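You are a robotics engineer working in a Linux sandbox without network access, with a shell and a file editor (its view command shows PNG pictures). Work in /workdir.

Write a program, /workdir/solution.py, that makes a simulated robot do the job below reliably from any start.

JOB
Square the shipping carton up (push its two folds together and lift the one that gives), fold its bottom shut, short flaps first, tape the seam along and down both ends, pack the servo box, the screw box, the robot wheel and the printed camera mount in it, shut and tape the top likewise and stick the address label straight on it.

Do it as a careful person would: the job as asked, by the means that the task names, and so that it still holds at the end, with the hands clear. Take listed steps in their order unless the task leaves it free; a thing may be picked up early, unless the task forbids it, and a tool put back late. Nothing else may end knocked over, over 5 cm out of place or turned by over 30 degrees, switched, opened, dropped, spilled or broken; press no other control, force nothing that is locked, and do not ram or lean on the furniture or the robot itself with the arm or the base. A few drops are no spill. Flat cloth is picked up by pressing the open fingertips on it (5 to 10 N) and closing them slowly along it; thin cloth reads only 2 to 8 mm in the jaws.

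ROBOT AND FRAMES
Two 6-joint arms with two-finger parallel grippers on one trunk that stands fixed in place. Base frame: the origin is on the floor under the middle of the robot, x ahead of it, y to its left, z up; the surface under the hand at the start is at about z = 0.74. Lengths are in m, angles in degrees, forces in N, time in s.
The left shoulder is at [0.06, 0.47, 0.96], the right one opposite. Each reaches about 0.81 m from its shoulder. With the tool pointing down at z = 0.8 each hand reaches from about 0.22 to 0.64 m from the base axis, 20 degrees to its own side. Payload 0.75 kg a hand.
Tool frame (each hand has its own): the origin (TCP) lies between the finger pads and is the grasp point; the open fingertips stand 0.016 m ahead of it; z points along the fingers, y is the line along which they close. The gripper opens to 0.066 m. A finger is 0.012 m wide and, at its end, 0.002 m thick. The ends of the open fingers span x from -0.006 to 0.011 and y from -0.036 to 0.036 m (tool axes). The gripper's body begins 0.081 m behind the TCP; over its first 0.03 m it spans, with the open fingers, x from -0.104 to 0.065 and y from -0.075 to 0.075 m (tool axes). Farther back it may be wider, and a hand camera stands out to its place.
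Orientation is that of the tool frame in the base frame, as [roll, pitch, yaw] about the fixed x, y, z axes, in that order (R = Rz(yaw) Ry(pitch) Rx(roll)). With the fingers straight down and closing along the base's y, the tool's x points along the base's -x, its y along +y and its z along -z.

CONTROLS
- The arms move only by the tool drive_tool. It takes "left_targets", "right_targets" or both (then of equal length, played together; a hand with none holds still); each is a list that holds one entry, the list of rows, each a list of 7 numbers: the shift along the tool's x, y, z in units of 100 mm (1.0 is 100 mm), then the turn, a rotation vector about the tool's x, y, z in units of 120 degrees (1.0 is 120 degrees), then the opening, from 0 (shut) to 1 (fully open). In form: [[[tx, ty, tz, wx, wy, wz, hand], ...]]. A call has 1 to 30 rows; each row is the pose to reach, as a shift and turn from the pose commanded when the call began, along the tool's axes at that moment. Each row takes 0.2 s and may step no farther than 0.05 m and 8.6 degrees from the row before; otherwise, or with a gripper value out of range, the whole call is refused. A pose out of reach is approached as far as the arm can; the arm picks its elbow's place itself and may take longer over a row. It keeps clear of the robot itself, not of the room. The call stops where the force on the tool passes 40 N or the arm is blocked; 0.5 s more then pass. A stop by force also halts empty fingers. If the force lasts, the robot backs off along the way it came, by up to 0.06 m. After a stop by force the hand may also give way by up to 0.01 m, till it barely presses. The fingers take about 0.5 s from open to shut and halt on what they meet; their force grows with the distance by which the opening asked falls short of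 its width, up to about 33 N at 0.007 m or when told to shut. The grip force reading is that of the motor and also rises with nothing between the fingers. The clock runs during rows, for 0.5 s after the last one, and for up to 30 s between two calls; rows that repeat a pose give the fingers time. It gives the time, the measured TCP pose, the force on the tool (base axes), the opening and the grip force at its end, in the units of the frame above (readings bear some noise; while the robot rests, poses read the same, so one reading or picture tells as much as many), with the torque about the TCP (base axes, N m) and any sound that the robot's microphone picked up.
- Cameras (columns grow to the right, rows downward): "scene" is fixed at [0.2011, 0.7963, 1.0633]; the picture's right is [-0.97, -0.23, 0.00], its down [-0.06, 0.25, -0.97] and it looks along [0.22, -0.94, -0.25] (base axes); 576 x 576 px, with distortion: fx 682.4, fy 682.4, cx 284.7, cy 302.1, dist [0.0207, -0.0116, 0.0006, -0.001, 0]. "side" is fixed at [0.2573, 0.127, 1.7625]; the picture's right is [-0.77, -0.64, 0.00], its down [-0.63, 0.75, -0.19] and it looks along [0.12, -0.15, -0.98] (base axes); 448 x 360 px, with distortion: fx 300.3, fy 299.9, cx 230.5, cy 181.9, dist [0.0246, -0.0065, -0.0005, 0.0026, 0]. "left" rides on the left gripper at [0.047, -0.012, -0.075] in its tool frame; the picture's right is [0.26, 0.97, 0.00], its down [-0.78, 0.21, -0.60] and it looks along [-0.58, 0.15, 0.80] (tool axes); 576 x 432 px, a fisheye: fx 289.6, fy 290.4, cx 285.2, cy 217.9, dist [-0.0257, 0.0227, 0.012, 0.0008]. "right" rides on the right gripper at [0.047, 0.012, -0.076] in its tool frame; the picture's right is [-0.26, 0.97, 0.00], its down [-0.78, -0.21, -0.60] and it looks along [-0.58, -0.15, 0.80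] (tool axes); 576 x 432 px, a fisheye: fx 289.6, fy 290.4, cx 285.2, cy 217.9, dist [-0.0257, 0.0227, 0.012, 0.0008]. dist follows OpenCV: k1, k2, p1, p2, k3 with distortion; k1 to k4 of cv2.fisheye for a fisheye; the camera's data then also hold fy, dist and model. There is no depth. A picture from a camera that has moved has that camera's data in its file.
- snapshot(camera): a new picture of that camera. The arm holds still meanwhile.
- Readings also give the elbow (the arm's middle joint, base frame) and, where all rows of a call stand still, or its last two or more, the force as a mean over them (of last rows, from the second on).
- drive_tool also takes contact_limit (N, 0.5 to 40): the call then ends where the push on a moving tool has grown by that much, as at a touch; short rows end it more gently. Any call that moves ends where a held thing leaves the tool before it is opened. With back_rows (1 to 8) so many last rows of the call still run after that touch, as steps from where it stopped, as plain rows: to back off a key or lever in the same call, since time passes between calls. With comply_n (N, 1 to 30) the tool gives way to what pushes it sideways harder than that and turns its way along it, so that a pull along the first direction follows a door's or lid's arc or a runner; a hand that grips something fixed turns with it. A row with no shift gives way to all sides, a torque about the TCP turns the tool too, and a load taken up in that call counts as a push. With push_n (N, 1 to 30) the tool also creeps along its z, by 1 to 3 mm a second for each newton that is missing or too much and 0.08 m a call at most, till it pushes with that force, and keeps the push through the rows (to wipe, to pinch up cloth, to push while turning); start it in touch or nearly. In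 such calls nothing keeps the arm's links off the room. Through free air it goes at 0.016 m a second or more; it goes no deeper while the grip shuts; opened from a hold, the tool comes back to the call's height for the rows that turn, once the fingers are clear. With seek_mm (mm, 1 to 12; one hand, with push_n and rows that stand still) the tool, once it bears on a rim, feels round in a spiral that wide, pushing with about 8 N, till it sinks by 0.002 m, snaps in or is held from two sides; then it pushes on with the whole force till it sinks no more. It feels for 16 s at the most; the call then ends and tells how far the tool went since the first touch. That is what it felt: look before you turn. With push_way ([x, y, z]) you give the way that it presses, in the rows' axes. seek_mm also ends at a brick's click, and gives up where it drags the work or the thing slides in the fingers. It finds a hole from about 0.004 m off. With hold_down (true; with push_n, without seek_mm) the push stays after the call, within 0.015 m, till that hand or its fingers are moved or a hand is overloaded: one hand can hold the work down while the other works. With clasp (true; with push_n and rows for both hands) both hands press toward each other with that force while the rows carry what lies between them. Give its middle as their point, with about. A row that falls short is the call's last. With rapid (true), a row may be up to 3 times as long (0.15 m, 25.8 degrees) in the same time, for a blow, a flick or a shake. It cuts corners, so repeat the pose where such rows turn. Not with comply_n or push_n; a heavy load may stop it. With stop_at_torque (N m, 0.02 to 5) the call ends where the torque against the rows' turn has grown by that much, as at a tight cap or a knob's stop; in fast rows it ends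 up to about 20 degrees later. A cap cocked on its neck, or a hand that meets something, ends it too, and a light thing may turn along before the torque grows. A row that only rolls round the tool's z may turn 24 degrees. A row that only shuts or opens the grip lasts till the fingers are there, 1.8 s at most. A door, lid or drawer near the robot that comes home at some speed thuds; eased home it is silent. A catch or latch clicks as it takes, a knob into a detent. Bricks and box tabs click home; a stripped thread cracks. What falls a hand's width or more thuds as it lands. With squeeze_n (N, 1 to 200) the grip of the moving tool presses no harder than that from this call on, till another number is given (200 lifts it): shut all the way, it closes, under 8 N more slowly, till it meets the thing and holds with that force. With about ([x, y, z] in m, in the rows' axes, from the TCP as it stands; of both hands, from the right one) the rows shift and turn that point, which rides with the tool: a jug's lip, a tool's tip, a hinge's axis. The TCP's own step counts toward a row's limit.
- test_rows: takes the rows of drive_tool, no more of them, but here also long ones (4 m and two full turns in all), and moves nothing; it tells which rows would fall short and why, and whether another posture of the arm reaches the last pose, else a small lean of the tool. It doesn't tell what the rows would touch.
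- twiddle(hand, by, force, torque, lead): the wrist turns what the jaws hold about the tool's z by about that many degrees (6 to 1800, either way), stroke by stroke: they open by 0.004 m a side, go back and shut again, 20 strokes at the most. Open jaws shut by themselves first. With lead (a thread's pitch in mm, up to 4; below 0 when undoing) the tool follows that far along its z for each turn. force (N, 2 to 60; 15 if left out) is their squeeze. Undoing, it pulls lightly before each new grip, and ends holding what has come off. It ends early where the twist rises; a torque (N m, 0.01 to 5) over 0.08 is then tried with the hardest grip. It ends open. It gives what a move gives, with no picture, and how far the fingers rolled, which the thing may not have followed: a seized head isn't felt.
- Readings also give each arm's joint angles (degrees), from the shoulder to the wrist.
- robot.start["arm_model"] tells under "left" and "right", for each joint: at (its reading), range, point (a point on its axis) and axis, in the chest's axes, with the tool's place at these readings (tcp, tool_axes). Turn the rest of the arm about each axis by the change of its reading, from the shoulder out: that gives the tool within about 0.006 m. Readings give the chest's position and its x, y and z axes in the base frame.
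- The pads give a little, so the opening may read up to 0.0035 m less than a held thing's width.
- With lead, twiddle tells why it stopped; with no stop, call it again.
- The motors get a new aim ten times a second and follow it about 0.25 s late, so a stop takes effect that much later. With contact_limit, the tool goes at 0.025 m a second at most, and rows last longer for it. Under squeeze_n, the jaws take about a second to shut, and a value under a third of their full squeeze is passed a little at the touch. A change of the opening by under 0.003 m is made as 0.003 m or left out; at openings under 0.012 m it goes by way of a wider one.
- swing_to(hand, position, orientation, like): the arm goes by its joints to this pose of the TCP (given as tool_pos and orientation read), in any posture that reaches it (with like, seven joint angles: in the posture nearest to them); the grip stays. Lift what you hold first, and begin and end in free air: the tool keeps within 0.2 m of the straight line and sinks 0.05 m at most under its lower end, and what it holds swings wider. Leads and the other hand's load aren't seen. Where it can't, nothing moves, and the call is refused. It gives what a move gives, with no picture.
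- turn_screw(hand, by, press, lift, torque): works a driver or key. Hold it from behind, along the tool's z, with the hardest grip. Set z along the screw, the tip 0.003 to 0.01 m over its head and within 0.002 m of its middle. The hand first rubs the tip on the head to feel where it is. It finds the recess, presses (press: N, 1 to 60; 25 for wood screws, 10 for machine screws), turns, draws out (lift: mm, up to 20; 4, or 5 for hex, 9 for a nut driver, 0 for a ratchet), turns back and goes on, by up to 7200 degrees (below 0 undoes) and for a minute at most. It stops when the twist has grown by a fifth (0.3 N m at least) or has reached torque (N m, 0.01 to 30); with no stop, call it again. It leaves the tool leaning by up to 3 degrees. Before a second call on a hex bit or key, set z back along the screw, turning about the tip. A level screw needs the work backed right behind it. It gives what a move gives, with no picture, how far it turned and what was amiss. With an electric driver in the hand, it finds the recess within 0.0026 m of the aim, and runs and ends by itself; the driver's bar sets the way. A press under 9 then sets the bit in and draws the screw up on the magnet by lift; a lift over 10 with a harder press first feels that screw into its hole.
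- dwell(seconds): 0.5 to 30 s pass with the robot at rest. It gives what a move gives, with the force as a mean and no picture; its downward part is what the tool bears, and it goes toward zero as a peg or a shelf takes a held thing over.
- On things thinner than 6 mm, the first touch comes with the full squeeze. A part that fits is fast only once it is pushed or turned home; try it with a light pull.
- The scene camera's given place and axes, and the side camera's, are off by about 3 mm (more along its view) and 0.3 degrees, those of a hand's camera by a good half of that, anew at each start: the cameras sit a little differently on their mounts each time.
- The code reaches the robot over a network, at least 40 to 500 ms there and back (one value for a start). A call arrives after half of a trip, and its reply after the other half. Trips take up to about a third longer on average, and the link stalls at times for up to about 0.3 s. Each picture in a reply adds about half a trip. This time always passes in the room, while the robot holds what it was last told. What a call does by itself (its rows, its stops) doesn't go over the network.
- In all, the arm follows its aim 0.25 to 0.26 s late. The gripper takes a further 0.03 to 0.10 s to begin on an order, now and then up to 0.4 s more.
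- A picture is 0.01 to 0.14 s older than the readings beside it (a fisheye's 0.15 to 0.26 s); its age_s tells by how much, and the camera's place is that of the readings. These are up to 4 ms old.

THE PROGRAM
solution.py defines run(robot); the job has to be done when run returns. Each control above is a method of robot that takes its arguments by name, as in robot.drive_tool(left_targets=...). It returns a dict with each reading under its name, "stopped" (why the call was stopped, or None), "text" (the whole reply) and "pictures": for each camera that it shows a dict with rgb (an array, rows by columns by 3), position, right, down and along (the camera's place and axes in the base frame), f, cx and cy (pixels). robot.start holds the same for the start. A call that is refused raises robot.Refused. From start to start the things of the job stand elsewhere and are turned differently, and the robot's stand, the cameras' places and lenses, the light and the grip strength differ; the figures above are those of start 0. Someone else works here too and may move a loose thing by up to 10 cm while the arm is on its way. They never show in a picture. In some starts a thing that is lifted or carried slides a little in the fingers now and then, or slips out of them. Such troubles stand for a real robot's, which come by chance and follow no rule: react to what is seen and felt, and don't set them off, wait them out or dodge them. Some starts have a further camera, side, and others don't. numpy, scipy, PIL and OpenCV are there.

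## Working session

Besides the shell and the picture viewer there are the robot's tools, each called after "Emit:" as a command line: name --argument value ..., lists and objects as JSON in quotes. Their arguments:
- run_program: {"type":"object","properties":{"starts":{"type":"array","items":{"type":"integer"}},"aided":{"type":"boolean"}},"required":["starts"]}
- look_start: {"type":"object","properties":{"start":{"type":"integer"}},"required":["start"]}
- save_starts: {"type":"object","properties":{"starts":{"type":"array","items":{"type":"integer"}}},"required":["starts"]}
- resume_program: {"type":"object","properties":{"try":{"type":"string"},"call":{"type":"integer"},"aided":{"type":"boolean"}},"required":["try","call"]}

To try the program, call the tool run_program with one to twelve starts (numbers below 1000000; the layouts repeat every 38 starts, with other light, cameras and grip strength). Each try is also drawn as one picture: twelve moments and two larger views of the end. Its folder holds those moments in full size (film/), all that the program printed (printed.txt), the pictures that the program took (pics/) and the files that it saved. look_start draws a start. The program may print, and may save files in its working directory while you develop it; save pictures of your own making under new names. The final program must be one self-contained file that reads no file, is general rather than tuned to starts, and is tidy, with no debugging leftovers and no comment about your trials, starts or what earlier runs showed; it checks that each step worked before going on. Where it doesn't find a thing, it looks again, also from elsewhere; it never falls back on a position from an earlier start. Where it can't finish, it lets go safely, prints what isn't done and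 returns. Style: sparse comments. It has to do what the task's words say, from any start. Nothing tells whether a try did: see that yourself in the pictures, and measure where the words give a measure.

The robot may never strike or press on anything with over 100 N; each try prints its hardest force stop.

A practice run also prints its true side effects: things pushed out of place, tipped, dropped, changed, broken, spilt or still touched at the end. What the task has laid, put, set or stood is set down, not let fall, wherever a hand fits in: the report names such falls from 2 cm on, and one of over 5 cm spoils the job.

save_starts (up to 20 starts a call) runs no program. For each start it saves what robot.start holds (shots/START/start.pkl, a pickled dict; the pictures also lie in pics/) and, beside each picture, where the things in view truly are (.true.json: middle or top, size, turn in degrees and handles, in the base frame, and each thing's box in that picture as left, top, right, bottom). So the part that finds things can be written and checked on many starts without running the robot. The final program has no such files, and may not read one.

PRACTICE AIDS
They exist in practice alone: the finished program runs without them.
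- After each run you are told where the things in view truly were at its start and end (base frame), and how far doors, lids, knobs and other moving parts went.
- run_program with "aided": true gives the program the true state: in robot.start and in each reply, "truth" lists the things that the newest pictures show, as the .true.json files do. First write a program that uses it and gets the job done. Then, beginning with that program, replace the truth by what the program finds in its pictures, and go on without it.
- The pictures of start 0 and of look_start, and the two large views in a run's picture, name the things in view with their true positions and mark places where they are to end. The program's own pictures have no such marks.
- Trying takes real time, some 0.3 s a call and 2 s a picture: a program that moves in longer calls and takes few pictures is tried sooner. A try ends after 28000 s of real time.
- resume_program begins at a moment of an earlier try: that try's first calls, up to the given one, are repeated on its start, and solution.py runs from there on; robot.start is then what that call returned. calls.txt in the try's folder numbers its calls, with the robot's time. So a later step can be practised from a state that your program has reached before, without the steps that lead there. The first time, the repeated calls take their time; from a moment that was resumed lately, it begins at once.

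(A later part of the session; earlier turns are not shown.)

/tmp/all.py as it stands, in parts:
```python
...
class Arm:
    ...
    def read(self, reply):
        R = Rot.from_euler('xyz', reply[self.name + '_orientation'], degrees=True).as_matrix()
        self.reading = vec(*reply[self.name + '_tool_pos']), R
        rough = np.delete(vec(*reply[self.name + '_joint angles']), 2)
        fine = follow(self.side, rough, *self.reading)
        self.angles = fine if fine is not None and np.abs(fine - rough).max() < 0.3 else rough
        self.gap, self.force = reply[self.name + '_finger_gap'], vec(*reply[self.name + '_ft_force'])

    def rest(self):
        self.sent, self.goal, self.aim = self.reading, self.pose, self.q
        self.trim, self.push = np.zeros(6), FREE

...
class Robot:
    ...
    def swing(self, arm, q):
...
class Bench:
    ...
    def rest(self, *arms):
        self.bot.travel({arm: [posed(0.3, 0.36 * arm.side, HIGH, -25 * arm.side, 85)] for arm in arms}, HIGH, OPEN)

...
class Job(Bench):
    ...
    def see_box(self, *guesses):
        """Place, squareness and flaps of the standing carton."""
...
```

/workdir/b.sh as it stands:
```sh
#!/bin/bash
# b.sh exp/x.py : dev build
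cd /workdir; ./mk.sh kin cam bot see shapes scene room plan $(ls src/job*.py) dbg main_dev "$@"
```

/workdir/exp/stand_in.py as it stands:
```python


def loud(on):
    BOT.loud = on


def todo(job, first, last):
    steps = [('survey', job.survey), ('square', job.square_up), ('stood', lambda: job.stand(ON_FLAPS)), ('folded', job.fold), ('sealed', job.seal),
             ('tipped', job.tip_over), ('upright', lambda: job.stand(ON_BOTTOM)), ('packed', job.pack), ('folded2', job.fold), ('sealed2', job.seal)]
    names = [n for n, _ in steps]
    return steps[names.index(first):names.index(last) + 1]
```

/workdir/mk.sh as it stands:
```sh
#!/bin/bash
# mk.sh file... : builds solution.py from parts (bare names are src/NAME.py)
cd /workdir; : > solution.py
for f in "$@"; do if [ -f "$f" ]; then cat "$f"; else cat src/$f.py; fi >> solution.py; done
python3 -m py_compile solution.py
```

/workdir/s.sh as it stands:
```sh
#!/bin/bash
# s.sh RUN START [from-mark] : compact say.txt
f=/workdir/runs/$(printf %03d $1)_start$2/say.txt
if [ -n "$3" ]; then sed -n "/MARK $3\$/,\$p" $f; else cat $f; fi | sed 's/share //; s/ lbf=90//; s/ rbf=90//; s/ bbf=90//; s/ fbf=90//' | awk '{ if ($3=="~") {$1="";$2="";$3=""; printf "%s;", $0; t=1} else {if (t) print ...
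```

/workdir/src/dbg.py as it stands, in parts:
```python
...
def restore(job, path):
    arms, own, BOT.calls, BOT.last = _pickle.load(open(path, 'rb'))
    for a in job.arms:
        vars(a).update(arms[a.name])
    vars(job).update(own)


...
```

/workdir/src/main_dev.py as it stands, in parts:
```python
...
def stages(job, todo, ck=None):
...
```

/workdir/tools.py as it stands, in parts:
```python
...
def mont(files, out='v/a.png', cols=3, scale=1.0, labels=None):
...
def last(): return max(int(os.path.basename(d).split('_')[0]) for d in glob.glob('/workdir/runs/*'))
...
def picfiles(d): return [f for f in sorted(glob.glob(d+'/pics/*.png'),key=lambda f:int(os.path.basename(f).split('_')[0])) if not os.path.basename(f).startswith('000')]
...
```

```bash
cd /workdir; for s in 1 2 5; do echo == $s; W=200 ./s.sh 63 $s; done
```

```text
== 1
19 #14 MARK survey
70 #42 fit 392,-45,-78 0.89 (392,-43,742 -77) lw=2
119 #73 fit 397,-37,-78,77 0.83 (397,-33,742 -78) lw=77
119 #73 MARK square
139 #84 fit 370,-116,-83,77,1,-1,-2,2 0.84 (296,-106,866 -82) lw=77
139 #84 stand (296,-106,866 -82) lw=77
139 #84 MARK stood
161 #97 fold_short (293,-105,866 -86) lbf=63 lw=87 rbf=64
165 #100 fit 368,-107,-86,88,2,63,-3,64 0.73 (293,-105,866 -86) lbf=63 lw=87 rbf=64
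185 #108 crease (288,-108,866 -84) lbf=63 lw=88
192 #112 STOP stopped in row 8 (right hand): the held thing left the tool; the commanded pose is now the
200 #115 crease (292,-105,866 -85) lbf=92 lw=88
203 #118 fit 367,-106,-84,88,2,90,-2,92 0.72 (292,-105,866 -85) lbf=92 lw=88
225 #131 fold_long (295,-88,866 -101) bbf=52 btf=2 fbf=53 lbf=92 lw=87
228 #134 fit 369,-110,-102,89,52,81,53,83 0.85 (295,-88,866 -101) bbf=52 fbf=53 lbf=92 lw=87
228 #134 MARK folded
241 #141 fit 354,-139,-86,89,52,79,52,84 0.74 (279,-138,866 -85) bbf=52 fbf=52 lbf=92 lw=88
254 #148 fit 348,-139,-92,88,49,84,55,81 0.76 (274,-130,862 -91) bbf=52 fbf=52 lbf=92 lw=87
261 #152 hold_shut (274,-130,862 -91) bbf=85 fbf=84 lbf=92 lw=87
279 #165 take_gun (274,-130,862 -91) bbf=88 fbf=86 lbf=92 lw=87
 rip -16,2,13 phi 57/3; rip -8,-8,13 phi 48/-0; snap, rip 88,-13,14 phi 38/-2; rip 103,-15,13 phi 25/-2; rip 124,-11,-31 phi 6/-5; rip 124,-15,-42 phi 6/-4; rip 123,-9,-10 phi 54/-4;
326 #213 tape (275,-130,862 -91) lbf=92 lw=88 rbf=92
 snap 321,256,-92 phi 90/22;
338 #219 lay_gun (275,-130,862 -91) lbf=92 lw=88 rbf=92
341 #222 fit 350,-140,-92,90,89,94,90,90 0.72 (275,-130,862 -91) ftf=-2 lbf=92 lw=88 rbf=92
346 #225 least_tape -0.00
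346 #225 least_tape 0.03
352 #229 hold_shut (276,-131,862 -91) btf=2 ftf=-2 lbf=92 lw=88 rbf=92
372 #242 take_gun (276,-131,862 -91) btf=2 lbf=92 lw=88 rbf=92
 rip -23,10,13 phi 55/3; rip 3,-15,14 phi 46/-2; rip 50,-13,13 phi 44/-2; rip 71,-15,13 phi 35/-2; rip 89,-12,14 phi 23/-2; rip 101,-14,13 phi 13/-1; snap 125,-15,-22 phi 58/-5;
415 #287 tape (271,-127,862 -93) lbf=92 lw=88 rbf=92
426 #293 lay_gun (271,-127,862 -93) lbf=92 lw=88 rbf=92
430 #296 fit 346,-140,-94,91,89,93,88,86 0.71 (271,-127,862 -93) ftf=-2 lbf=92 lw=88 rbf=92
434 #299 least_tape -0.00
434 #299 least_tape 0.41
450 #306 fit 357,-151,-184,86,95,104,84,88 0.82 (367,-70,866 176) lbf=92 lw=88 rbf=91
466 #313 fit 347,-150,-272,90,93,107,92,89 0.71 (425,-150,866 88) lbf=92 lw=88 rbf=91
472 #317 hold_shut (427,-152,866 89) lbf=92 rbf=91
490 #330 take_gun (427,-152,866 89) lbf=92 rbf=91
 rip -28,-11,10 phi 55/-1; rip -13,-10,9 phi 48/0; rip 5,-10,9 phi 48/-1; rip 25,-6,9 phi 48/-0; rip 47,-8,9 phi 45/-1; rip 66,-5,10 phi 36/0; rip 80,-6,9 phi 24/0; rip 91,-7,8 phi 14/0; rip 119,-6,-2
529 #371 tape (428,-152,866 89) lbf=92 lw=88 rbf=91
540 #377 lay_gun (428,-152,866 89) lbf=92 lw=88 rbf=91
543 #380 fit 349,-151,-92,89,87,90,91,88 0.69 (428,-152,866 89) btf=-2 lbf=92 lw=88 rbf=91
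548 #383 least_tape 0.61
548 #383 least_tape 0.42
548 #383 MARK sealed
560 #390 fit 332,-146,-81,89,89,101,89,79 0.77 (412,-130,867 99) lbf=92 lw=88
574 #397 fit 334,-147,-83,90,89,103,89,82 0.74 (413,-134,867 98) lbf=92 lw=88
587 #404 fit 334,-145,-84,90,89,105,88,82 0.76 (412,-134,867 97) lbf=92 lw=88
601 #411 fit 328,-148,-78,89,89,108,89,79 0.71 (407,-129,867 102) lbf=92 lw=88
614 #418 fit 327,-145,-83,88,86,109,88,79 0.73 (407,-135,867 97) lbf=92 lw=88
628 #425 fit 327,-148,-78,89,89,108,88,77 0.74 (406,-129,867 102) lbf=92 lw=88
641 #432 fit 327,-148,-84,90,89,105,89,82 0.75 (406,-136,867 97) lbf=92 lw=88
641 #432 FAILED Failed('the carton could not be turned')
== 2
20 #14 MARK survey
68 #41 fit 462,-222,-112 0.97 (465,-222,742 -112) lw=2
86 #48 fit 425,-215,-114 0.92 (428,-215,742 -114) lw=2
89 #51 fit 425,-215,-114 0.89 (428,-215,742 -114) lw=2
112 #62 fit 401,-217,-115 0.92 (404,-217,742 -115) lw=2
115 #65 fit 401,-217,-115 0.89 (404,-217,742 -115) lw=2
138 #76 fit 402,-217,-115 0.88 (405,-216,742 -115) lw=2
142 #79 fit 402,-217,-115 0.90 (405,-216,742 -115) lw=2
164 #90 fit 401,-216,-115 0.88 (405,-215,742 -115) lw=2
167 #93 fit 401,-216,-115 0.86 (405,-215,742 -115) lw=2
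190 #104 fit 401,-216,-115 0.90 (404,-215,742 -115) lw=2
193 #107 fit 401,-216,-115 0.88 (404,-215,742 -115) lw=2
216 #118 fit 401,-216,-115 0.88 (404,-215,742 -115) lw=2
216 #118 FAILED Failed('the flat carton could not be brought within reach')
== 5
18 #14 MARK survey
77 #49 FAILED Failed('the left hand cannot reach [0.5 0. 0.76]')
```

```bash
cd /workdir && ls runs/062_start5/ | tr '\n' ' '; grep MARK runs/062_start5/say.txt; head -3 runs/062_start5/calls.txt | cut -c1-200; grep -n "job_from" -A12 tools.py | head -40; grep -n "def " tools.py
```

```text
calls.txt ck_folded.pkl ck_sealed.pkl ck_square.pkl ck_stood.pkl ck_survey.pkl ck_tipped.pkl ck_upright.pkl film film.png log.jsonl pics printed.txt say.txt solution.py 18 #14 MARK survey
116 #77 MARK square
137 #91 MARK stood
224 #141 MARK folded
494 #368 MARK sealed
519 #384 MARK tipped
539 #397 MARK upright
1 0.8 s swing_to
2 1.6 s swing_to
3 4.4 s drive_tool
56:def job_from(run,name):
57-    arms,own,_,_=pickle.load(open('/workdir/runs/%s/ck_%s.pkl'%(run,name),'rb'))
58-    b=Job.__new__(Job); b.left,b.right=b.arms=fakearm(LEFT),fakearm(RIGHT)
59-    for a in b.arms: vars(a).update(arms[a.name])
60-    vars(b).update(own); return b
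61-def iv(v): return ','.join('%d'%round(x) for x in v)
62-def trace(d,lo,hi,side='right'):
63-    for j in log(d):
64-        if lo<=j['n']<=hi and not j['pic']:
65-            a=fakearm(LEFT if side=='left' else RIGHT,j[side]['angles'],j[side]['faults']); p,R=a.pose
66-            print(j['n'],iv(p*1000),'q',iv(a.angles),'aim',iv(j[side]['aim']),'sh',iv(np.array(j[side]['short'])*1000),'F',iv(j[side]['force']),'g%.0f'%(j[side]['gap']*1000),j['heard'][7:],j['stopped'] and 'STOP' or '')
67-def guntrace(d,lo,hi):
68-    from scipy.optimize import least_squares
5:def mm(v): return (np.asarray(v)*1000).round().astype(int)
6:def mont(files, out='v/a.png', cols=3, scale=1.0, labels=None):
16:def loadpic(f):
18:def runs(n):
20:def last(): return max(int(os.path.basename(d).split('_')[0]) for d in glob.glob('/workdir/runs/*'))
21:def log(d): return [json.loads(l) for l in open(d+'/log.jsonl')]
22:def fakearm(side,angles=None,faults=None):
24:def picfiles(d): return [f for f in sorted(glob.glob(d+'/pics/*.png'),key=lambda f:int(os.path.basename(f).split('_')[0])) if not os.path.basename(f).startswith('000')]
25:def shots(d,arms=None,sel=None):
35:def things(js):
40:def pics(d,cams=('',),out='v/a.png',cols=4,scale=0.7,sel=None,crop=None):
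46:def ik(side,p,R): return [(q.round(0),round(margin(q))) for q in inverse(side,p,R)]
47:def unroll(s,box,depth,pitch=0.001):
56:def job_from(run,name):
61:def iv(v): return ','.join('%d'%round(x) for x in v)
62:def trace(d,lo,hi,side='right'):
67:def guntrace(d,lo,hi):
74:        def held(x):
77:        def res(x):
```

```bash
cd /workdir && tail -3 runs/062_start5/calls.txt; grep -c snapshot runs/062_start5/calls.txt; cat > ck.py <<'E'
import sys,re
d='/workdir/runs/%03d_start%s/'%(int(sys.argv[1]),sys.argv[2])
calls=[l.split() for l in open(d+'calls.txt')]
for l in open(d+'say.txt'):
    if 'MARK' in l:
        t=float(l.split()[0]); c=[k for k in calls if float(k[1])<=t+0.51]
        print(l.split()[-1],l.split()[1],c[-1][0],c[-1][1],end=' | ')
E
python3 ck.py 62 5; sed -n '/MARK upright/,$p' runs/062_start5/say.txt | cut -c1-150
```

```text
524 739.9 s snapshot
525 740.1 s snapshot
526 743.2 s drive_tool
101
survey #14 14 17.9 | square #77 77 115.8 | stood #91 91 137.1 | folded #141 141 223.9 | sealed #368 368 494.5 | tipped #384 384 519.3 | upright #397 396 539.4 | 539 #397 MARK upright
562 #411 fit 364,-139,-82,92,-43,3,-29,3 share 0.83 (286,-150,792 99) btf=-31 ftf=-41 lbf=90 lw=87 rbf=91
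562 #411 spread (286,-150,792 99) btf=-31 ftf=-41 lbf=90 lw=87 rbf=91
615 #443 lower servo box True 1,-1,-2 (286,-150,792 99) bbf=90 btf=-31 fbf=90 lbf=90 lw=87 rbf=90
624 #449 fit 364,-138,-82,93,-44,2,-30,2 share 0.80 (286,-150,792 99) btf=-31 ftf=-41 lbf=90 lw=87 rbf=90
624 #450 spread (286,-150,792 99) btf=-31 ftf=-41 lbf=90 lw=87 rbf=90
674 #479 lower screw box True -1,1,-1 (286,-150,792 99) bbf=90 fbf=90 ftf=-41 lbf=90 lw=87 rbf=90
684 #485 fit 364,-138,-82,93,-44,2,-30,2 share 0.77 (286,-150,792 99) btf=-31 ftf=-41 lbf=90 lw=87 rbf=90
684 #486 spread (286,-150,792 99) btf=-31 ftf=-41 lbf=90 lw=87 rbf=90
732 #518 lower robot wheel True 0,1,0 (286,-150,792 99) bbf=90 fbf=90 ftf=-41 lbf=90 lw=87 rbf=90
740 #524 fit 361,-141,-83,92,-45,3,-30,2 share 0.75 (282,-150,792 97) btf=-31 ftf=-41 lbf=90 lw=87 rbf=90
740 #525 spread (282,-150,792 97) btf=-31 ftf=-41 lbf=90 lw=87 rbf=90
743 #526 FAILED Failed('the camera mount is out of reach')
```

```bash
cd /workdir && cat >> exp/stand_in.py <<'E'


def resync(job, robot, run, name):
    restore(job, '/workdir/runs/%s/ck_%s.pkl' % (run, name))
    BOT.last.update({k: v for k, v in robot.start.items() if k != 'pictures'})
    for a in job.arms:
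        a.read(robot.start); a.opening = a.gap; a.rest()
    for a in job.arms:
        job.bot.swing(a, a.q)
E
cat > exp/r2.py <<'E'


def run(robot):
    job = Job(robot)
    resync(job, robot, '062_start5', 'upright')
    stages(job, [('seen', lambda: job.see_box(np.r_[job.box[:4], -44, 0, -30, 0]))] + todo(job, 'folded2', 'sealed2'))
E
./b.sh exp/stand_in.py exp/r2.py
```

```text
(no output)
```

Emit:
resume_program --try "062_start5" --call 526 --aided true

```text
start 5: the program ran to its end; ended at 889 s after 91 calls; force stops 0; side effects: none; picture: runs/064_start5/film.png
truly, at the start (base frame, m): shipping carton middle [0.351, -0.098, 0.742], turned -63.0 degrees; servo box middle [0.302, 0.077, 0.754], turned -64.0 degrees; shipping carton inside top [0.311, -0.118, 0.818], turned -63.0 degrees; screw box middle [0.346, 0.168, 0.756], turned 28.0 degrees; robot wheel middle [0.354, 0.271, 0.751], turned -15.0 degrees; printed camera mount middle [0.504, 0.011, 0.757], turned 105.0 degrees; address label middle [0.511, 0.219, 0.815], turned -106.0 degrees; label feeder middle [0.536, 0.212, 0.777], turned -106.0 degrees; shipping carton left bottom flap middle [0.262, -0.109, 0.748], turned to 0.0 degrees (shut 90.0, open 0.0); shipping carton front bottom flap middle [0.272, -0.138, 0.742], turned to 0.0 degrees (shut 90.0, open 0.0); shipping carton left top flap middle [0.414, -0.033, 0.748], turned to 0.0 degrees (shut 90.0, open 0.0); shipping carton left wall middle [0.338, -0.071, 0.748], turned to 2.0 degrees (shut 90.0, open 0.0); shipping carton back bottom flap middle [0.339, -0.272, 0.751], turned to 0.0 degrees (shut 90.0, open 0.0); shipping carton front top flap middle [0.43, -0.058, 0.742], turned to 0.0 degrees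 (shut 90.0, open 0.0); shipping carton back wall middle [0.418, -0.232, 0.751], turned to 178.0 degrees (shut 90.0, open 0.0); shipping carton back top flap middle [0.498, -0.192, 0.751], turned to 0.0 degrees (shut 90.0, open 0.0)
truly, at the end (base frame, m): shipping carton middle [0.284, -0.143, 0.792], turned 95.0 degrees; servo box middle [0.392, -0.085, 0.761], turned -83.0 degrees; shipping carton inside top [0.36, -0.136, 0.748], turned 95.0 degrees; screw box middle [0.32, -0.093, 0.763], turned 94.0 degrees; robot wheel middle [0.332, -0.18, 0.758], turned -100.0 degrees; printed camera mount middle [0.504, 0.011, 0.757], turned 105.0 degrees; address label middle [0.511, 0.219, 0.815], turned -106.0 degrees; shipping carton front top flap middle [0.259, -0.146, 0.872], turned to -40.8 degrees (shut 90.0, open 0.0); shipping carton right top flap middle [0.355, -0.061, 0.855], turned to 66.0 degrees (shut 90.0, open 0.0); shipping carton left top flap middle [0.365, -0.201, 0.839], turned to 90.4 degrees (shut 90.0, open 0.0); shipping carton back top flap middle [0.455, -0.121, 0.876], turned to -30.5 degrees (shut 90.0, open 0.0); shipping carton right wall middle [0.35, -0.027, 0.792], turned to 87.4 degrees (shut 90.0, open 0.0); shipping carton left wall middle [0.37, -0.239, 0.792], turned to 87.4 degrees (shut 90.0, open 0.0); shipping carton back wall middle [0.436, -0.122, 0.792], turned to 92.6 degrees (shut 90.0, open 0.0); shipping carton right bottom flap middle [0.355, -0.064, 0.745], turned to 89.8 degrees (shut 90.0, open 0.0); shipping carton left bottom flap middle [0.365, -0.201, 0.745], turned to 89.8 degrees (shut 90.0, open 0.0)
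truly, parts that move: shipping carton left bottom flap turns from 90 (shut) to 0 (open) degrees: 0 at the start, 0 to 149.9 on the way, 89.8 at the end; shipping carton front bottom flap turns from 90 (shut) to 0 (open) degrees: 0 at the start, 0 to 90.3 on the way, 90.1 at the end; shipping carton left top flap turns from 90 (shut) to 0 (open) degrees: 0 at the start, 0 to 155.3 on the way, 90.4 at the end; shipping carton left wall turns from 90 (shut) to 0 (open) degrees: 2 at the start, 2 to 135 on the way, 87.4 at the end; shipping carton back bottom flap turns from 90 (shut) to 0 (open) degrees: 0 at the start, -10.9 to 90.3 on the way, 90.1 at the end; shipping carton front top flap turns from 90 (shut) to 0 (open) degrees: 0 at the start, -73.6 to 8.2 on the way, -40.8 at the end; shipping carton back wall turns from 90 (shut) to 0 (open) degrees: 178 at the start, 45 to 178 on the way, 92.6 at the end; shipping carton back top flap turns from 90 (shut) to 0 (open) degrees: 0 at the start, -55.8 to 3 on the way, -30.5 at the end
FAILED Failed('the short flaps do not stay down')
```

```bash
cd /workdir; W=200 ./s.sh 64 5; python3 -c "
from tools import *
f=picfiles('runs/064_start5'); print(len(f)); mont(f[-4:],'v/a.png',2,0.8)"
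```

```text
748 #402 fit 361,-141,-83,92,-44,2,-29,2 0.83 (282,-150,792 97) btf=-31 ftf=-41 lw=87
748 #402 MARK seen
768 #415 fold_short (284,-152,792 97) btf=-30 ftf=-41 ltf=64 lw=87 rtf=64
772 #418 fit 362,-143,-83,92,-43,9,-29,4 0.77 (284,-152,792 97) btf=-30 ftf=-41 ltf=64 lw=87 rtf=64
779 #422 fit 363,-143,-83,92,-44,14,-28,-14 0.77 (284,-152,792 97) btf=-30 ftf=-41 ltf=64 lw=87 rtf=64
800 #435 fold_short (284,-151,792 97) btf=-30 ftf=-41 ltf=66 lw=87 rtf=66
805 #438 fit 362,-143,-84,92,-44,15,-29,-14 0.77 (284,-151,792 97) btf=-30 ftf=-41 ltf=66 lw=87 rtf=66
811 #442 fit 362,-144,-83,92,-43,23,-28,-14 0.73 (284,-151,792 97) btf=-30 ftf=-41 ltf=66 lw=87 rtf=66
832 #455 fold_short (284,-151,792 97) btf=-30 ftf=-41 ltf=66 lw=87 rtf=66
836 #458 fit 363,-142,-83,92,-43,68,-29,-15 0.85 (284,-151,792 97) btf=-30 ftf=-41 ltf=66 lw=87 rtf=66
853 #465 crease (285,-148,792 95) btf=-30 ftf=-41 ltf=90 lw=87 rtf=66
858 #468 fit 363,-143,-86,92,-43,83,-28,-14 0.79 (285,-148,792 95) btf=-30 ftf=-41 ltf=90 lw=87 rtf=66
878 #481 fold_short (284,-143,792 95) btf=-30 ftf=-41 ltf=90 lw=87 rtf=66
882 #484 fit 363,-137,-86,93,-43,94,-29,-13 0.85 (284,-143,792 95) btf=-30 ftf=-41 ltf=90 lw=87 rtf=66
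888 #488 fit 363,-138,-86,93,-43,92,-29,-14 0.81 (284,-143,792 95) btf=-30 ftf=-41 ltf=90 lw=87 rtf=66
888 #488 FAILED Failed('the short flaps do not stay down')
18
```

View /workdir/v/a.png

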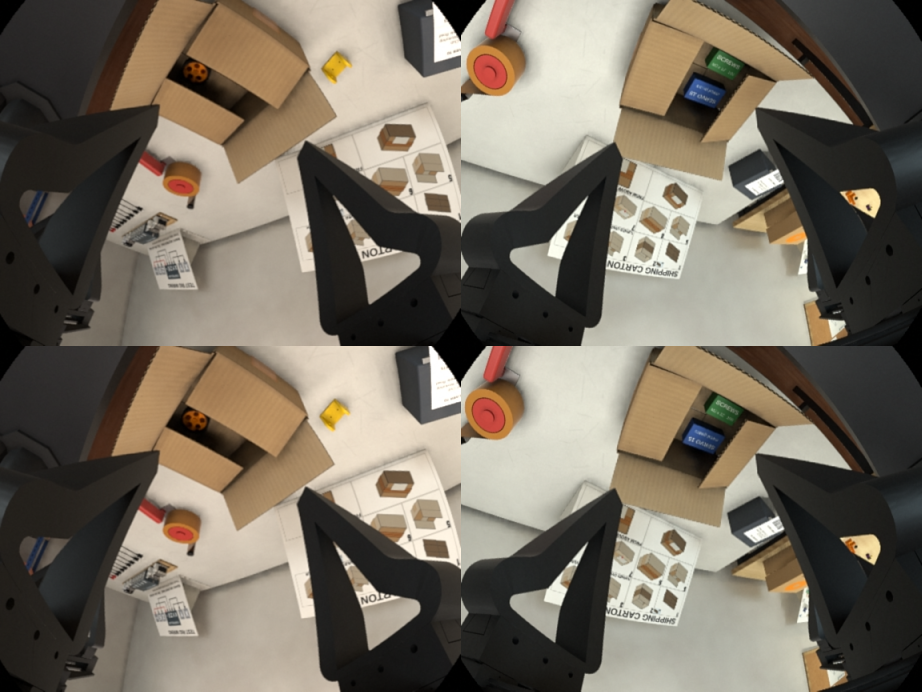

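```bash
cd /workdir && cat src/see.py src/shapes.py src/scene.py; sed -n 1,60p tools.py
```

```text
# ----------------------------------------------------------- model fitting

def block(centre, axes, size):
    """The six faces of a cuboid, each as a corner and two sides."""
    e = (axes * np.asarray(size)).T
    low = centre - e.sum(0) / 2
    return np.array([[low + k * e[i], e[i - 1], e[i - 2]] for i in range(3) for k in (0, 1)])


def hits(eye, rays, faces):
    """Distance along each ray to each face, infinite where it misses."""
    n = np.cross(faces[:, 1], faces[:, 2])
    nn = (n * n).sum(1)[:, None]
    first, second = np.cross(faces[:, 2], n) / nn, np.cross(n, faces[:, 1]) / nn
    rel = eye - faces[:, 0]
    t = -(rel * n).sum(1) / (rays @ n.T + 1e-15)
    s, r = (rel * first).sum(1) + t * (rays @ first.T), (rel * second).sum(1) + t * (rays @ second.T)
    return np.where((t > 0) & (s >= 0) & (s <= 1) & (r >= 0) & (r <= 1), t, np.inf)


class Edges:
    """Points on the visible edges of some faces, each matched to an edge in the picture."""

    def __init__(self, shot, colour, faces, reach):
        self.shot = shot
        spacing = 0.01 if colour == 'card' else 0.005
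        index, place, way = [], [], []
        for i in range(len(faces)):
            for k in (0, 1):
                n = max(1, round(norm(faces[i, 1 + k]) / spacing))
                for side in (0, 1):
                    for t in (np.arange(n) + 0.5) / n:
                        index.append(i)
                        place.append((1, t, side) if k == 0 else (1, side, t))
                        way.append(1 + k)
        self.index, self.place = np.array(index), np.array(place)
        points = self.points(faces)
        px = shot.project(points)
        along = shot.project(points + faces[self.index, way] * 1e-3) - px
        normal = np.column_stack([along[:, 1], -along[:, 0]]) / (np.linalg.norm(along, axis=1)[:, None] + 1e-12)
        depth = np.linalg.norm(points - shot.eye, axis=1)
        seen = hits(shot.eye, (points - shot.eye) / depth[:, None], faces).min(1) > depth - 0.004
        seen &= shot.inside(px) & ((points - shot.eye) @ shot.axes[:, 2] > 0.2 * depth)
        fore, aft, *close = (hits(shot.eye, shot.rays(px + k * normal), faces) for k in (3.5, -3.5, 0.7, -0.7))
        free = [np.isinf(t.min(1)) for t in (fore, aft, *close)]
        outline = (free[0] != free[1]) & np.where(free[0], free[2], free[3])
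        n = np.cross(faces[:, 1], faces[:, 2])
        n /= np.linalg.norm(n, axis=1)[:, None]
        crease = ~free[0] & ~free[1] & (np.abs((n[fore.argmin(1)] * n[aft.argmin(1)]).sum(1)) < 0.85)
        keep = seen & (outline | crease)
        normal[free[1]] *= -1
        self.index, self.place, self.found, self.normal, self.outline = (
            v[keep] for v in (self.index, self.place, px, normal, outline))
        self.sure = self.shown = np.zeros(0)
        if keep.any():
            self.search(colour, reach)

    def points(self, faces):
        return np.einsum('ij,ijk->ik', self.place, faces[self.index])

    def search(self, colour, reach):
        shot, k = self.shot, np.arange(-reach - 4, reach + 4.1)
        line = self.found[:, None] + k[None, :, None] * self.normal[:, None]
        log, own = shot.at(shot.log, line), shot.at(shot.colour(colour), line)
        blind = 1 - shot.inside(line) * (1 if colour in ('slate', 'pale') else 1 - shot.at(shot.colour('dark'), line))
        step = np.linalg.norm(log[:, 2:] - log[:, :-2], axis=2)
        before, step, after = step[:, 2:-4], step[:, 3:-3], step[:, 4:-2]
        inner, outer = np.maximum(own[:, :-8], own[:, 1:-7]), np.minimum(own[:, 8:], own[:, 7:-1])
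        hidden = np.maximum(blind[:, 8:], blind[:, :-8])
        fits = np.where(self.outline[:, None], inner * (1 - 0.8 * outer), 0.5 * inner * outer) * (1 - hidden)
        score = fits * np.tanh(step / 0.25) * (step >= before) * (step > after)
        best = (score * np.exp(-0.7 * (k[4:-4] / reach) ** 2)).argmax(1)
        pick = (np.arange(len(best)), best)
        shift = k[4:-4][best] + 0.5 * (before[pick] - after[pick]) / np.minimum(before[pick] - 2 * step[pick] + after[pick], -1e-6)
        self.found = self.found + shift[:, None] * self.normal
        self.sure, self.shown = score[pick], self.outline & (hidden[:, reach] < 0.5)

    def misses(self, faces):
        return ((self.shot.project(self.points(faces)) - self.found) * self.normal).sum(1)


class Fit:
    """Moves the numbers x of a model, which gives (colour, faces) pairs, till its edges meet those in the pictures."""

    def __init__(self, shots, model, x, sigma, reaches=(14, 9, 6, 4, 3), prior=None):
        x, sigma = np.array(x, float), np.array(sigma, float)
        prior = x if prior is None else prior
        for reach in reaches:
            edges = [(i, Edges(shot, *part, reach)) for i, part in enumerate(model(x)) for shot in shots]
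            sure = np.concatenate([e.sure for _, e in edges])

            def misses(x):
                parts = model(x)
                return np.concatenate([e.misses(parts[i][1]) for i, e in edges])
            r = misses(x)
            J = np.column_stack([misses(x + d) - r for d in np.diag(sigma) * 1e-3]) * 1e3
            step = np.zeros(len(x))
            for scale in (1, 0.6, 0.4, 0.3):
                weight = sure / (1 + ((r + J @ step) / (scale * reach)) ** 2) ** 2 / (0.5 * reach) ** 2
                H = J.T @ (J * weight[:, None]) + np.eye(len(x))
                step = -np.linalg.solve(H, J.T @ (weight * r) + (x - prior) / sigma)
            x = x + sigma * step
        met = (np.abs(misses(x)) < 2) & (sure > 0.15)
        shown = np.concatenate([e.shown for _, e in edges]) > 0
        self.x, self.spread = x, sigma * np.sqrt(np.diag(np.linalg.inv(H)))
        self.count, self.share = int(met.sum()), (met & shown).sum() / (shown.sum() + 5)


def overlay(shots, model, x, steps):
    """Moves the first numbers of a model, in ever smaller steps, to where it covers most of its colour and least else."""
    def cover(x):
        corners = np.einsum('kj,ijl->ikl', rim, model(x)[1])
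        total = 0
        for shot, worth in zip(shots, worths):
            mask = np.zeros(worth.shape, np.uint8)
            for face in (4 * shot.project(corners)).astype(np.int32):
                cv2.fillPoly(mask, [face], 1, shift=4)
            total += worth[mask > 0].sum()
        return total

    rim = np.array([(1, *k) for k in ((0, 0), (0.5, 0), (1, 0), (1, 0.5), (1, 1), (0.5, 1), (0, 1), (0, 0.5))])
    worths = [((2 * shot.colour(model(x)[0]) - 1) * (1 - (0 if shot.fingers is None else shot.fingers)))[::4, ::4] for shot in shots]
    best, moves = (cover(x), np.array(x, float)), np.eye(len(x))[:len(steps)] * np.array(steps)[:, None]
    for scale in (1, 1, 1, 1, 0.5, 0.5, 0.5, 0.25, 0.25):
        for move in moves * scale:
            best = max([best] + [(cover(best[1] + k * move), best[1] + k * move) for k in (-1, 1)], key=lambda b: b[0])
    return best[1]


def spot(shots, colour, z, patches, area, yaws, pitch=0.003):
    """The best match, seen from above, of rectangles (weight, x, y, length, width): x, y, yaw and its score."""
    n = math.ceil(max(math.hypot(abs(x) + a / 2, abs(y) + b / 2) for _, x, y, a, b in patches) / pitch)
    points = grid(*((low - n * pitch, high + n * pitch) for low, high in area), pitch, z)
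    votes = count = 0
    for shot in shots:
        px = shot.project(points)
        seen = shot.inside(px) * ramp(np.linalg.norm(points - shot.eye, axis=-1), 0.8, 0.35)
        votes, count = votes + seen * (2 * shot.at(shot.colour(colour), px) - 1), count + seen
    plan = (votes / (count + 0.3)).astype(np.float32)
    cells, best = (np.indices((2 * n + 1,) * 2) - n) * pitch, (0, 0, 0, -1)
    for yaw in yaws:
        u, w = cells[0] * cos(yaw) + cells[1] * sin(yaw), cells[1] * cos(yaw) - cells[0] * sin(yaw)
        mask = np.zeros(u.shape, np.float32)
        for weight, x, y, a, b in patches:
            mask[(np.abs(u - x) < a / 2) & (np.abs(w - y) < b / 2)] = weight
        mask = np.where(mask > 0, mask / mask[mask > 0].sum(), -mask / mask[mask < 0].sum()) / 2
        _, score, _, (j, i) = cv2.minMaxLoc(cv2.matchTemplate(plan, mask, cv2.TM_CCORR))
        best = max(best, (*points[i + n, j + n, :2], yaw, score), key=lambda b: b[3])
    return vec(*best[:3]), best[3]


def ringed(length, width, ring):
    return (-1, 0, 0, length + 2 * ring, width + 2 * ring), (1, 0, 0, length, width)


# -------------------------------------------------------------- the things

LONG, WIDE, TALL, FLAP, CARD = 0.21, 0.15, 0.101, 0.0755, 0.0035
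ITEMS = {'servo box': ('blue', vec(0.068, 0.046, 0.028)), 'screw box': ('green', vec(0.056, 0.040, 0.032)),
         'robot wheel': ('orange', vec(0.053, 0.053, 0.022)), 'camera mount': ('yellow', vec(0.048, 0.036, 0.035))}
LABEL, LABEL_Z = vec(0.114, 0.076), 0.815
GUN_Z = TABLE + 0.029
ON_FLAPS, ON_BOTTOM = 0.126, 0.054
GUN_GRIP, ROLLER = vec(-0.085, -0.018, 0), vec(0, -0.032, 0.233)


def carton(origin, axes, square=90.0, near=(0, 0, 0, 0), far=(0, 0, 0, 0)):
    """Walls, then the flaps at +z (near) and at -z (far), each in the order -y, +x, +y, -x; z runs through the tube."""
    slope = heading(square)
    corner = -(LONG * X + WIDE * slope) / 2
    walls, flaps = [], {1: [], -1: []}
    for i, (way, length) in enumerate(((X, LONG), (slope, WIDE), (-X, LONG), (-slope, WIDE))):
        out = vec(way[1], -way[0], 0)
        high = TALL / 2 - 0.004 * (i % 2)
        lap = CARD * sin(square)
        walls.append([corner + CARD * out - lap * way - high * Z, (length + 2 * lap) * way, 2 * high * Z])
        for end, angles in ((1, near), (-1, far)):
            c, s = cos(angles[i]), sin(angles[i])
            flaps[end].append([corner + CARD * 0.75 * (out * c + end * Z * s) + 0.002 * way + end * high * Z,
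                               (length - 0.004) * way, FLAP * (end * Z * c - out * s)])
        corner = corner + length * way
    faces = np.array(walls + flaps[1] + flaps[-1]) @ axes.T
    faces[:, 0] += origin
    return faces


def lying(x, y, yaw, square=2.0, far=0):
    """The tube on its front wall, whose middle is at x, y."""
    u = heading(yaw)
    centre = vec(x, y, TABLE + CARD) + WIDE / 2 * (u * cos(square) + Z * sin(square))
    return 'card', carton(centre, np.column_stack([u, Z, np.cross(u, Z)]), square, far=[far] * 4)


def standing(depth, x, y, yaw, square, *flaps):
    """The tube on end, with its middle at a depth over the table."""
    return 'card', carton(vec(x, y, TABLE + depth), turn(Z, yaw), square, flaps, [90 * (depth < ON_FLAPS)] * 4)


def item(name, x, y, yaw):
    colour, size = ITEMS[name]
    axes = turn(Z, yaw)
    if colour != 'yellow':
        return colour, block(vec(x, y, TABLE + size[2] / 2), axes, size)
    u, w = axes.T[:2] * size[:2, None]
    corner = vec(x, y, TABLE + 0.002) - (u + w) / 2
    return colour, np.array([[corner, u, w]] + [[corner + k * u + 0.2 * w, 0.6 * w, 0.03 * Z] for k in (0, 1)])


def label(x, y, yaw, z=LABEL_Z):
    u, w = turn(Z, yaw).T[:2] * LABEL[:, None]
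    return 'pale', np.array([[vec(x, y, z) - (u + w) / 2, u, w]])


def handle(x, y, yaw):
    axes = turn(Z, yaw)
    return 'red', block(vec(x, y, GUN_Z) + axes @ vec(-0.0915, -0.018, 0), axes, (0.123, 0.02, 0.033))


# ------------------------------------------------------------------ finding

PLACE = vec(0.02, 0.02, 15)
BENCH = (0.2, 0.7), (-0.35, 0.42)


def around(place, reach=0.13):
    return tuple((v - reach, v + reach) for v in place[:2])


def spot_flat(shots):
    (x, y, yaw), score = spot(shots, 'card', TABLE, ringed(0.36, 0.25, 0.04), ((0.25, 0.65), (-0.55, 0.2)), range(-175, 5, 5), 0.006)
    return np.r_[(x, y) - WIDE / 2 * heading(yaw)[:2], yaw]


def spot_item(shots, name, area=BENCH):
    colour, size = ITEMS[name]
    if colour == 'orange':
        return spot(shots, colour, TABLE + size[2], ringed(0.034, 0.034, 0.014), area, (0, 45), 0.002)
    return spot(shots, colour, TABLE + 0.6 * size[2], ringed(*size[:2], 0.018), area, range(0, 180, 15))


def calibrate(arms, shots):
    """Finds each arm's joint and camera offsets as those with which all its pictures agree about the flat carton and two boxes."""
    def things(x, which, count):
        for arm, faults in zip(which, x[3 * count:].reshape(len(which), -1)):
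            for shot in shots[arm]:
                shot.place(faults)
        return [lying(*x[:3])] + [item(name, *x[3 + 3 * i:6 + 3 * i]) for i, name in enumerate(boxes[:count - 1])]

    left, right = arms
    boxes, rough = list(ITEMS)[:2], (36, 28, 22, 16, 12, 8, 5)
    first = Fit(shots[right], lambda x: things(x, [right], 1), np.r_[spot_flat(shots[right]), 0 * FAULTS], np.r_[PLACE * 2, FAULTS], rough)
    places = np.concatenate([first.x[:3]] + [spot_item(shots[left], name)[0] for name in boxes])
    second = Fit(shots[left], lambda x: things(x, [left], 3), np.r_[places, 0 * FAULTS], np.r_[PLACE / 2, PLACE * 2, PLACE * 2, FAULTS], rough)
    both = Fit(shots[left] + shots[right], lambda x: things(x, arms, 3), np.r_[second.x, first.x[3:]],
               np.r_[np.tile(PLACE * 2, 3), FAULTS, FAULTS], (16, 10, 6, 4, 3), np.r_[second.x[:9], 0 * FAULTS, 0 * FAULTS])
    things(both.x, arms, 3)
    return both.x[9:].reshape(2, -1) if both.share > 0.65 else None


def find_flat(shots):
    fit = Fit(shots, lambda x: [lying(*x)], spot_flat(shots), PLACE)
    return fit.x if fit.share > 0.6 else None


def best_fit(shots, model, guesses, sigma, good=0.8):
    """The best of the fits from some first guesses, then from where these lead by colour; ends early at a good one."""
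    best = None
    for k, guess in enumerate(list(guesses) * 2):
        if k >= len(guesses):
            guess = overlay(shots, lambda x: model(*x), guess, 1.5 * sigma[:4])
        fit = Fit(shots, lambda x: [model(*x)], guess, sigma, (30, 20, 14, 9, 6, 4, 3)[2 * (k >= len(guesses)):])
        best = fit if best is None or fit.share > best.share else best
        if best.share > good:
            break
    return best


def find_item(shots, name, area=BENCH):
    place, score = spot_item(shots, name, area)
    if name == 'robot wheel' or score < 0.25:
        return place if score >= 0.25 else None
    fits = [Fit(shots, lambda x: [item(name, *x)], place + (0, 0, k), PLACE, (10, 6, 4, 3)) for k in (0, 45, 90, 135)]
    best = max(fits, key=lambda fit: fit.share)
    return best.x if best.share > 0.3 else None


def find_label(shots, area=((0.35, 0.75), (-0.3, 0.4))):
    """The label's middle and the way from its loose end to the feeder."""
    patches = (-1, 0, 0, 0.17, 0.17), (1, 0, 0, 0.115, 0.115), (-1, -0.026, 0, *LABEL), (0, -0.08, 0, 0.04, 0.2)
    (x, y, yaw), score = spot(shots, 'slate', LABEL_Z, patches, area, range(-70, 71, 7), 0.004)
    fit = Fit(shots, lambda x: [label(*x)], (x - 0.026 * cos(yaw), y - 0.026 * sin(yaw), yaw), PLACE, (10, 6, 4, 3))
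    return fit.x if score > 0.25 and fit.share > 0.25 else None


def find_gun(shots, area=((0.3, 0.68), (-0.78, -0.2))):
    patches = (-1, -0.035, 0, 0.28, 0.11), (1, -0.09, -0.018, 0.12, 0.022), (1, 0.036, 0.01, 0.05, 0.05)
    place, score = spot(shots, 'red', GUN_Z + 0.02, patches, area, range(-60, 61, 5), 0.004)
    fit = Fit(shots, lambda x: [handle(*x)], place, PLACE, (10, 6, 4, 3))
    return fit.x if score > 0.35 and fit.share > 0.3 else None


def find_rims(shots):
    """Where the table ends towards the robot and on the left."""
    def rim(points, axis):
        top = np.mean([np.where(s.inside(px := s.project(points)), 2 * s.at(s.colour('pale'), px) - 1, 0) for s in shots], 0)
        run = np.cumsum(np.percentile(top, 70, axis=1 - axis))
        return run.argmin() if axis == 0 else run.argmax()
    front = 0.15 + 0.005 * rim(grid((0.15, 0.4), (-0.55, 0.2), 0.005), 0)
    return front, 0.1 + 0.005 * rim(grid((front + 0.02, 0.55), (0.1, 0.6), 0.005), 1)


def least_tape(shots, top, way, across):
    """By how much the worst stretch of half a seam and its tail is more orange than the card beside it, in its best view."""
    stretches = [(top + k * way, way, Z) for k in (0.01, 0.03, 0.05, 0.07, 0.09)] + [(top + 0.1085 * way - k * Z, Z, way) for k in (0.02, 0.04)]
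    contrasts = []
    for middle, along, normal in stretches:
        points = middle + vec(-0.046, -0.038, -0.014, -0.008, 0.008, 0.014, 0.038, 0.046)[:, None, None] * across + np.linspace(-0.006, 0.006, 5)[:, None] * along
        views = [shot.at(shot.a - shot.b, px).mean(1) for shot in shots
                 if shot.inside(px := shot.project(points)).all() and unit(shot.eye - middle) @ normal > 0.2]
        contrasts.append(max((np.median(view[2:6]) - np.median(view[[0, 1, 6, 7]]) for view in views), default=0))
    return min(contrasts)
import cv2, numpy as np, json, pickle, glob, os, sys
open('/tmp/all.py','w').write(''.join(open(_f).read() for _f in ['/workdir/src/%s.py'%n for n in 'kin cam bot see shapes scene room plan'.split()]+sorted(glob.glob('/workdir/src/job*.py'))))
exec(compile(open('/tmp/all.py').read(),'/tmp/all.py','exec'))
np.set_printoptions(precision=4, suppress=True, linewidth=200)
def mm(v): return (np.asarray(v)*1000).round().astype(int)
def mont(files, out='v/a.png', cols=3, scale=1.0, labels=None):
    ims=[cv2.imread(f) if isinstance(f,str) else f for f in files]
    ims=[cv2.resize(i,None,fx=scale,fy=scale,interpolation=cv2.INTER_CUBIC if scale>1 else cv2.INTER_AREA) if scale!=1 else i.copy() for i in ims]
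    h=max(i.shape[0] for i in ims); w=max(i.shape[1] for i in ims)
    rows=(len(ims)+cols-1)//cols
    M=np.zeros((rows*h,cols*w,3),np.uint8)
    for k,i in enumerate(ims):
        if labels: cv2.putText(i,str(labels[k]),(4,16),cv2.FONT_HERSHEY_SIMPLEX,0.5,(0,255,255),1)
        M[(k//cols)*h:(k//cols)*h+i.shape[0],(k%cols)*w:(k%cols)*w+i.shape[1]]=i
    cv2.imwrite(out,M)
def loadpic(f):
    j=json.load(open(f[:-4]+'.json')); j['rgb']=cv2.imread(f)[...,::-1].copy(); return j
def runs(n):
    return sorted(glob.glob('/workdir/runs/%03d_*'%n),key=lambda d:int(''.join(c for c in d.split('start')[-1] if c.isdigit())))
def last(): return max(int(os.path.basename(d).split('_')[0]) for d in glob.glob('/workdir/runs/*'))
def log(d): return [json.loads(l) for l in open(d+'/log.jsonl')]
def fakearm(side,angles=None,faults=None):
    a=Arm.__new__(Arm); a.side=side; a.name='left' if side==LEFT else 'right'; a.faults=np.zeros(15) if faults is None else np.r_[faults,np.zeros(3)][:15]; a.angles=None if angles is None else np.array(angles); return a
def picfiles(d): return [f for f in sorted(glob.glob(d+'/pics/*.png'),key=lambda f:int(os.path.basename(f).split('_')[0])) if not os.path.basename(f).startswith('000')]
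def shots(d,arms=None,sel=None):
    """(shot, log entry) of each picture of a run"""
    L=[j for j in log(d) if j['pic']]; F=picfiles(d); F=F[len(F)-len(L):]; out=[]; white={}
    for k,(f,j) in enumerate(zip(F,L)):
        if sel is not None and k not in sel and k-len(L) not in sel: continue
        n=j['pic'][0]; a=None
        if n in ('left','right'):
            a=arms[n] if arms else fakearm(LEFT if n=='left' else RIGHT,faults=j[n]['faults']); a.angles=np.array(j[n]['angles'])
        s=Shot(loadpic(f),j.get('white',{}).get(n) and np.array(j['white'][n]),a); s.file=f; out.append((s,j))
    return out
def things(js):
    T={}
    for j in js:
        for t in j['truth'] or []: T[t['name'].replace('shipping carton ','')]=t
    return T
def pics(d,cams=('',),out='v/a.png',cols=4,scale=0.7,sel=None,crop=None):
    f=[x for x in picfiles(d) if any(c in os.path.basename(x) for c in cams)]
    if sel is not None: f=f[sel] if isinstance(sel,slice) else [f[i] for i in sel]
    ims=[cv2.imread(x) for x in f]
    if crop: ims=[i[crop[1]:crop[3],crop[0]:crop[2]] for i in ims]
    mont(ims,out,cols,scale,[os.path.basename(x)[:-4] for x in f]); print(d,len(f))
def ik(side,p,R): return [(q.round(0),round(margin(q))) for q in inverse(side,p,R)]
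def unroll(s,box,depth,pitch=0.001):
    top=vec(box[0],box[1],TABLE+depth+TALL/2+0.003); u,w=heading(box[2]),heading(box[2]+90)
    k=np.arange(-0.2,0.2,pitch); a=np.arange(-0.07,0.07,pitch)
    line=top+np.clip(k,-0.1085,0.1085)[:,None]*u-np.maximum(np.abs(k)-0.1085,0)[:,None]*Z
    n=np.where(np.abs(k)[:,None]>0.1085,np.sign(k)[:,None]*u,Z)
    P=line[None]+a[:,None,None]*w; px=s.project(P); v=s.eye-line; face=(v*n).sum(1)/np.linalg.norm(v,axis=1)>0.1
    im=s.at(s.rgb,px)[...,::-1]*(face&s.inside(px))[...,None]
    g=(np.clip(s.at(s.a-s.b,px)/1.2,0,1)*255*face).astype(np.uint8)[...,None].repeat(3,2)
    return im.astype(np.uint8),g
def job_from(run,name):
    arms,own,_,_=pickle.load(open('/workdir/runs/%s/ck_%s.pkl'%(run,name),'rb'))
    b=Job.__new__(Job); b.left,b.right=b.arms=fakearm(LEFT),fakearm(RIGHT)
    for a in b.arms: vars(a).update(arms[a.name])
    vars(b).update(own); return b
```

```bash
cd /workdir && cat src/cam.py
```

```text
# ----------------------------------------------------------------- cameras

def ramp(x, low, high):
    return np.clip((x - low) / (high - low), 0, 1)


COLOURS = {
    'card': lambda a, b, v: (ramp(0.58 * a - 0.81 * b, 0.12, 0.24) * ramp(0.81 * a + 0.7 * b, 0.12, 0.06)
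                             * ramp(a + 0.25 * b, -0.02, 0.04) * ramp(v, -2.3, -1.9)),
    'blue': lambda a, b, v: ramp(b - a, 0.25, 0.55) * ramp(b, 0.1, 0.25) * ramp(v, -1.6, -1.2),
    'green': lambda a, b, v: ramp(np.minimum(-a, -b), 0.12, 0.3) * ramp(v, -2.2, -1.8),
    'yellow': lambda a, b, v: ramp(-b, 0.5, 0.8) * ramp(a + 0.03 * b, 0.24, 0.17) * ramp(a, -0.1, 0.0) * ramp(v, -1.6, -1.2),
    'orange': lambda a, b, v: ramp(-b, 0.4, 0.6) * ramp(a, 0.26, 0.36) * ramp(v, -1.8, -1.3),
    'tape': lambda a, b, v: ramp(a - b, 0.62, 0.82) * ramp(a, 0.18, 0.28) * ramp(-b, 0.25, 0.4),
    'red': lambda a, b, v: ramp(a, 0.5, 0.7) * ramp(b + 0.2 * a, -0.14, -0.04) * ramp(v, -2.0, -1.5),
    'dark': lambda a, b, v: ramp(v, -0.55, -0.85) * ramp(np.hypot(a, b) + 0.08 * v, 0.16, 0.08),
    'slate': lambda a, b, v: ramp(v, -0.5, -0.8) * ramp(a, 0.1, 0.02) * ramp(b, -0.1, -0.02) * ramp(b - a, 0.75, 0.55),
    'pale': lambda a, b, v: ramp(v, -0.55, -0.3) * ramp(np.hypot(a, b), 0.22, 0.12),
}


class Shot:
    """A picture with its camera, its colours measured against the pale table top."""

    def __init__(self, pic, white=None, arm=None):
        self.rgb, self.arm, self.fingers = np.asarray(pic['rgb']), arm, None
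        self.eye = vec(*pic['position'])
        self.axes = Rot.from_matrix(np.column_stack([pic['right'], pic['down'], pic['along']])).as_matrix()
        self.f, self.c = vec(pic['f'], pic.get('fy', pic['f'])), vec(pic['cx'], pic['cy'])
        self.fisheye = pic.get('model') == 'fisheye'
        self.k = np.r_[np.ravel(pic.get('dist', ())), np.zeros(5)][:5]
        if arm:
            self.angles = arm.angles
            p, R = forward(arm.side, arm.angles)
            self.mount = R.T @ (self.eye - p), R.T @ self.axes
            self.place(arm.faults)
        self.log = np.log(cv2.GaussianBlur(self.rgb.astype(np.float32), (0, 0), 0.7) + 4)
        self.balance(white)
        self.maps = {}

    def place(self, faults):
        p, R = forward(self.arm.side, self.angles + faults[:6])
        self.eye, self.axes = p + R @ (self.mount[0] + faults[6:9]) + faults[12:], R @ spun(faults[9:12]) @ self.mount[1]
        return self

    def balance(self, white):
        px = self.project(grid((0.28, 0.66), (-0.7, 0.35), 0.008))
        log = self.at(self.log, px)[self.inside(px)]
        if len(log) < 500:
            log = self.log[::4, ::4].reshape(-1, 3)
        tint = log[:, [0, 2]] - log[:, [1]]
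        pale = (log[:, 2] >= np.percentile(log[:, 2], 75)) & (log.max(1) < 5.53)
        if white is not None:
            pale &= np.linalg.norm(tint - white, axis=1) < 0.1
        self.white = np.median(tint[pale], 0) if pale.sum() > 30 else vec(0.03, -0.07) if white is None else white
        self.a, self.b = (self.log[..., i] - self.log[..., 1] - w for i, w in zip((0, 2), self.white))
        level = np.median(log[pale, 1]) if pale.sum() > 30 else np.percentile(self.log[..., 1], 85)
        self.light = self.log[..., 1] + np.maximum(np.maximum(self.a, self.b), 0) - level

    def colour(self, name):
        if name not in self.maps:
            self.maps[name] = COLOURS[name](self.a, self.b, self.light).astype(np.float32)
        return self.maps[name]

    def project(self, points):
        q, k = (points - self.eye) @ self.axes, self.k
        if self.fisheye:
            r = np.hypot(q[..., 0], q[..., 1]) + 1e-12
            t = np.minimum(np.arctan2(r, q[..., 2]), 1.45)
            return q[..., :2] * (t * np.polyval([*k[3::-1], 1], t * t) / r)[..., None] * self.f + self.c
        x, y = (np.clip(q[..., i] / np.maximum(q[..., 2], 1e-3), -1.5, 1.5) for i in (0, 1))
        r2 = x * x + y * y
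        g = 1 + r2 * (k[0] + r2 * (k[1] + r2 * k[4]))
        return np.stack([x * g + 2 * k[2] * x * y + k[3] * (r2 + 2 * x * x),
                         y * g + k[2] * (r2 + 2 * y * y) + 2 * k[3] * x * y], -1) * self.f + self.c

    def rays(self, px):
        d = (px - self.c) / self.f
        if self.fisheye:
            r = t = np.minimum(np.linalg.norm(d, axis=-1), 1.3) + 1e-12
            for _ in range(6):
                t = r / np.polyval([*self.k[3::-1], 1], t * t)
            q = np.concatenate([d * (np.sin(t) / r)[..., None], np.cos(t)[..., None]], -1)
        else:
            d = cv2.undistortPoints(d.reshape(-1, 1, 2), np.eye(3), self.k).reshape(d.shape)
            q = np.concatenate([d, np.ones(d.shape[:-1] + (1,))], -1)
        return q / np.linalg.norm(q, axis=-1, keepdims=True) @ self.axes.T

    def at(self, image, px):
        maps = px.astype(np.float32).reshape(len(px), -1, 2)
        out = cv2.remap(image, maps[..., 0], maps[..., 1], cv2.INTER_LINEAR, borderMode=cv2.BORDER_REPLICATE)
        return out.reshape(px.shape[:-1] + image.shape[2:])

    def inside(self, px):
        h, w = self.rgb.shape[:2]
        ok = (px[..., 0] > 4) & (px[..., 0] < w - 5) & (px[..., 1] > 4) & (px[..., 1] < h - 5)
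        if self.fingers is not None:
            ok &= self.at(self.fingers, px) < 0.5
        return ok & (np.linalg.norm(px - self.c, axis=-1) < 310) if self.fisheye else ok


def grid(xs, ys, pitch, z=TABLE):
    x, y = np.meshgrid(np.arange(*xs, pitch), np.arange(*ys, pitch), indexing='ij')
    return np.stack([x, y, np.full_like(x, z)], -1)
```

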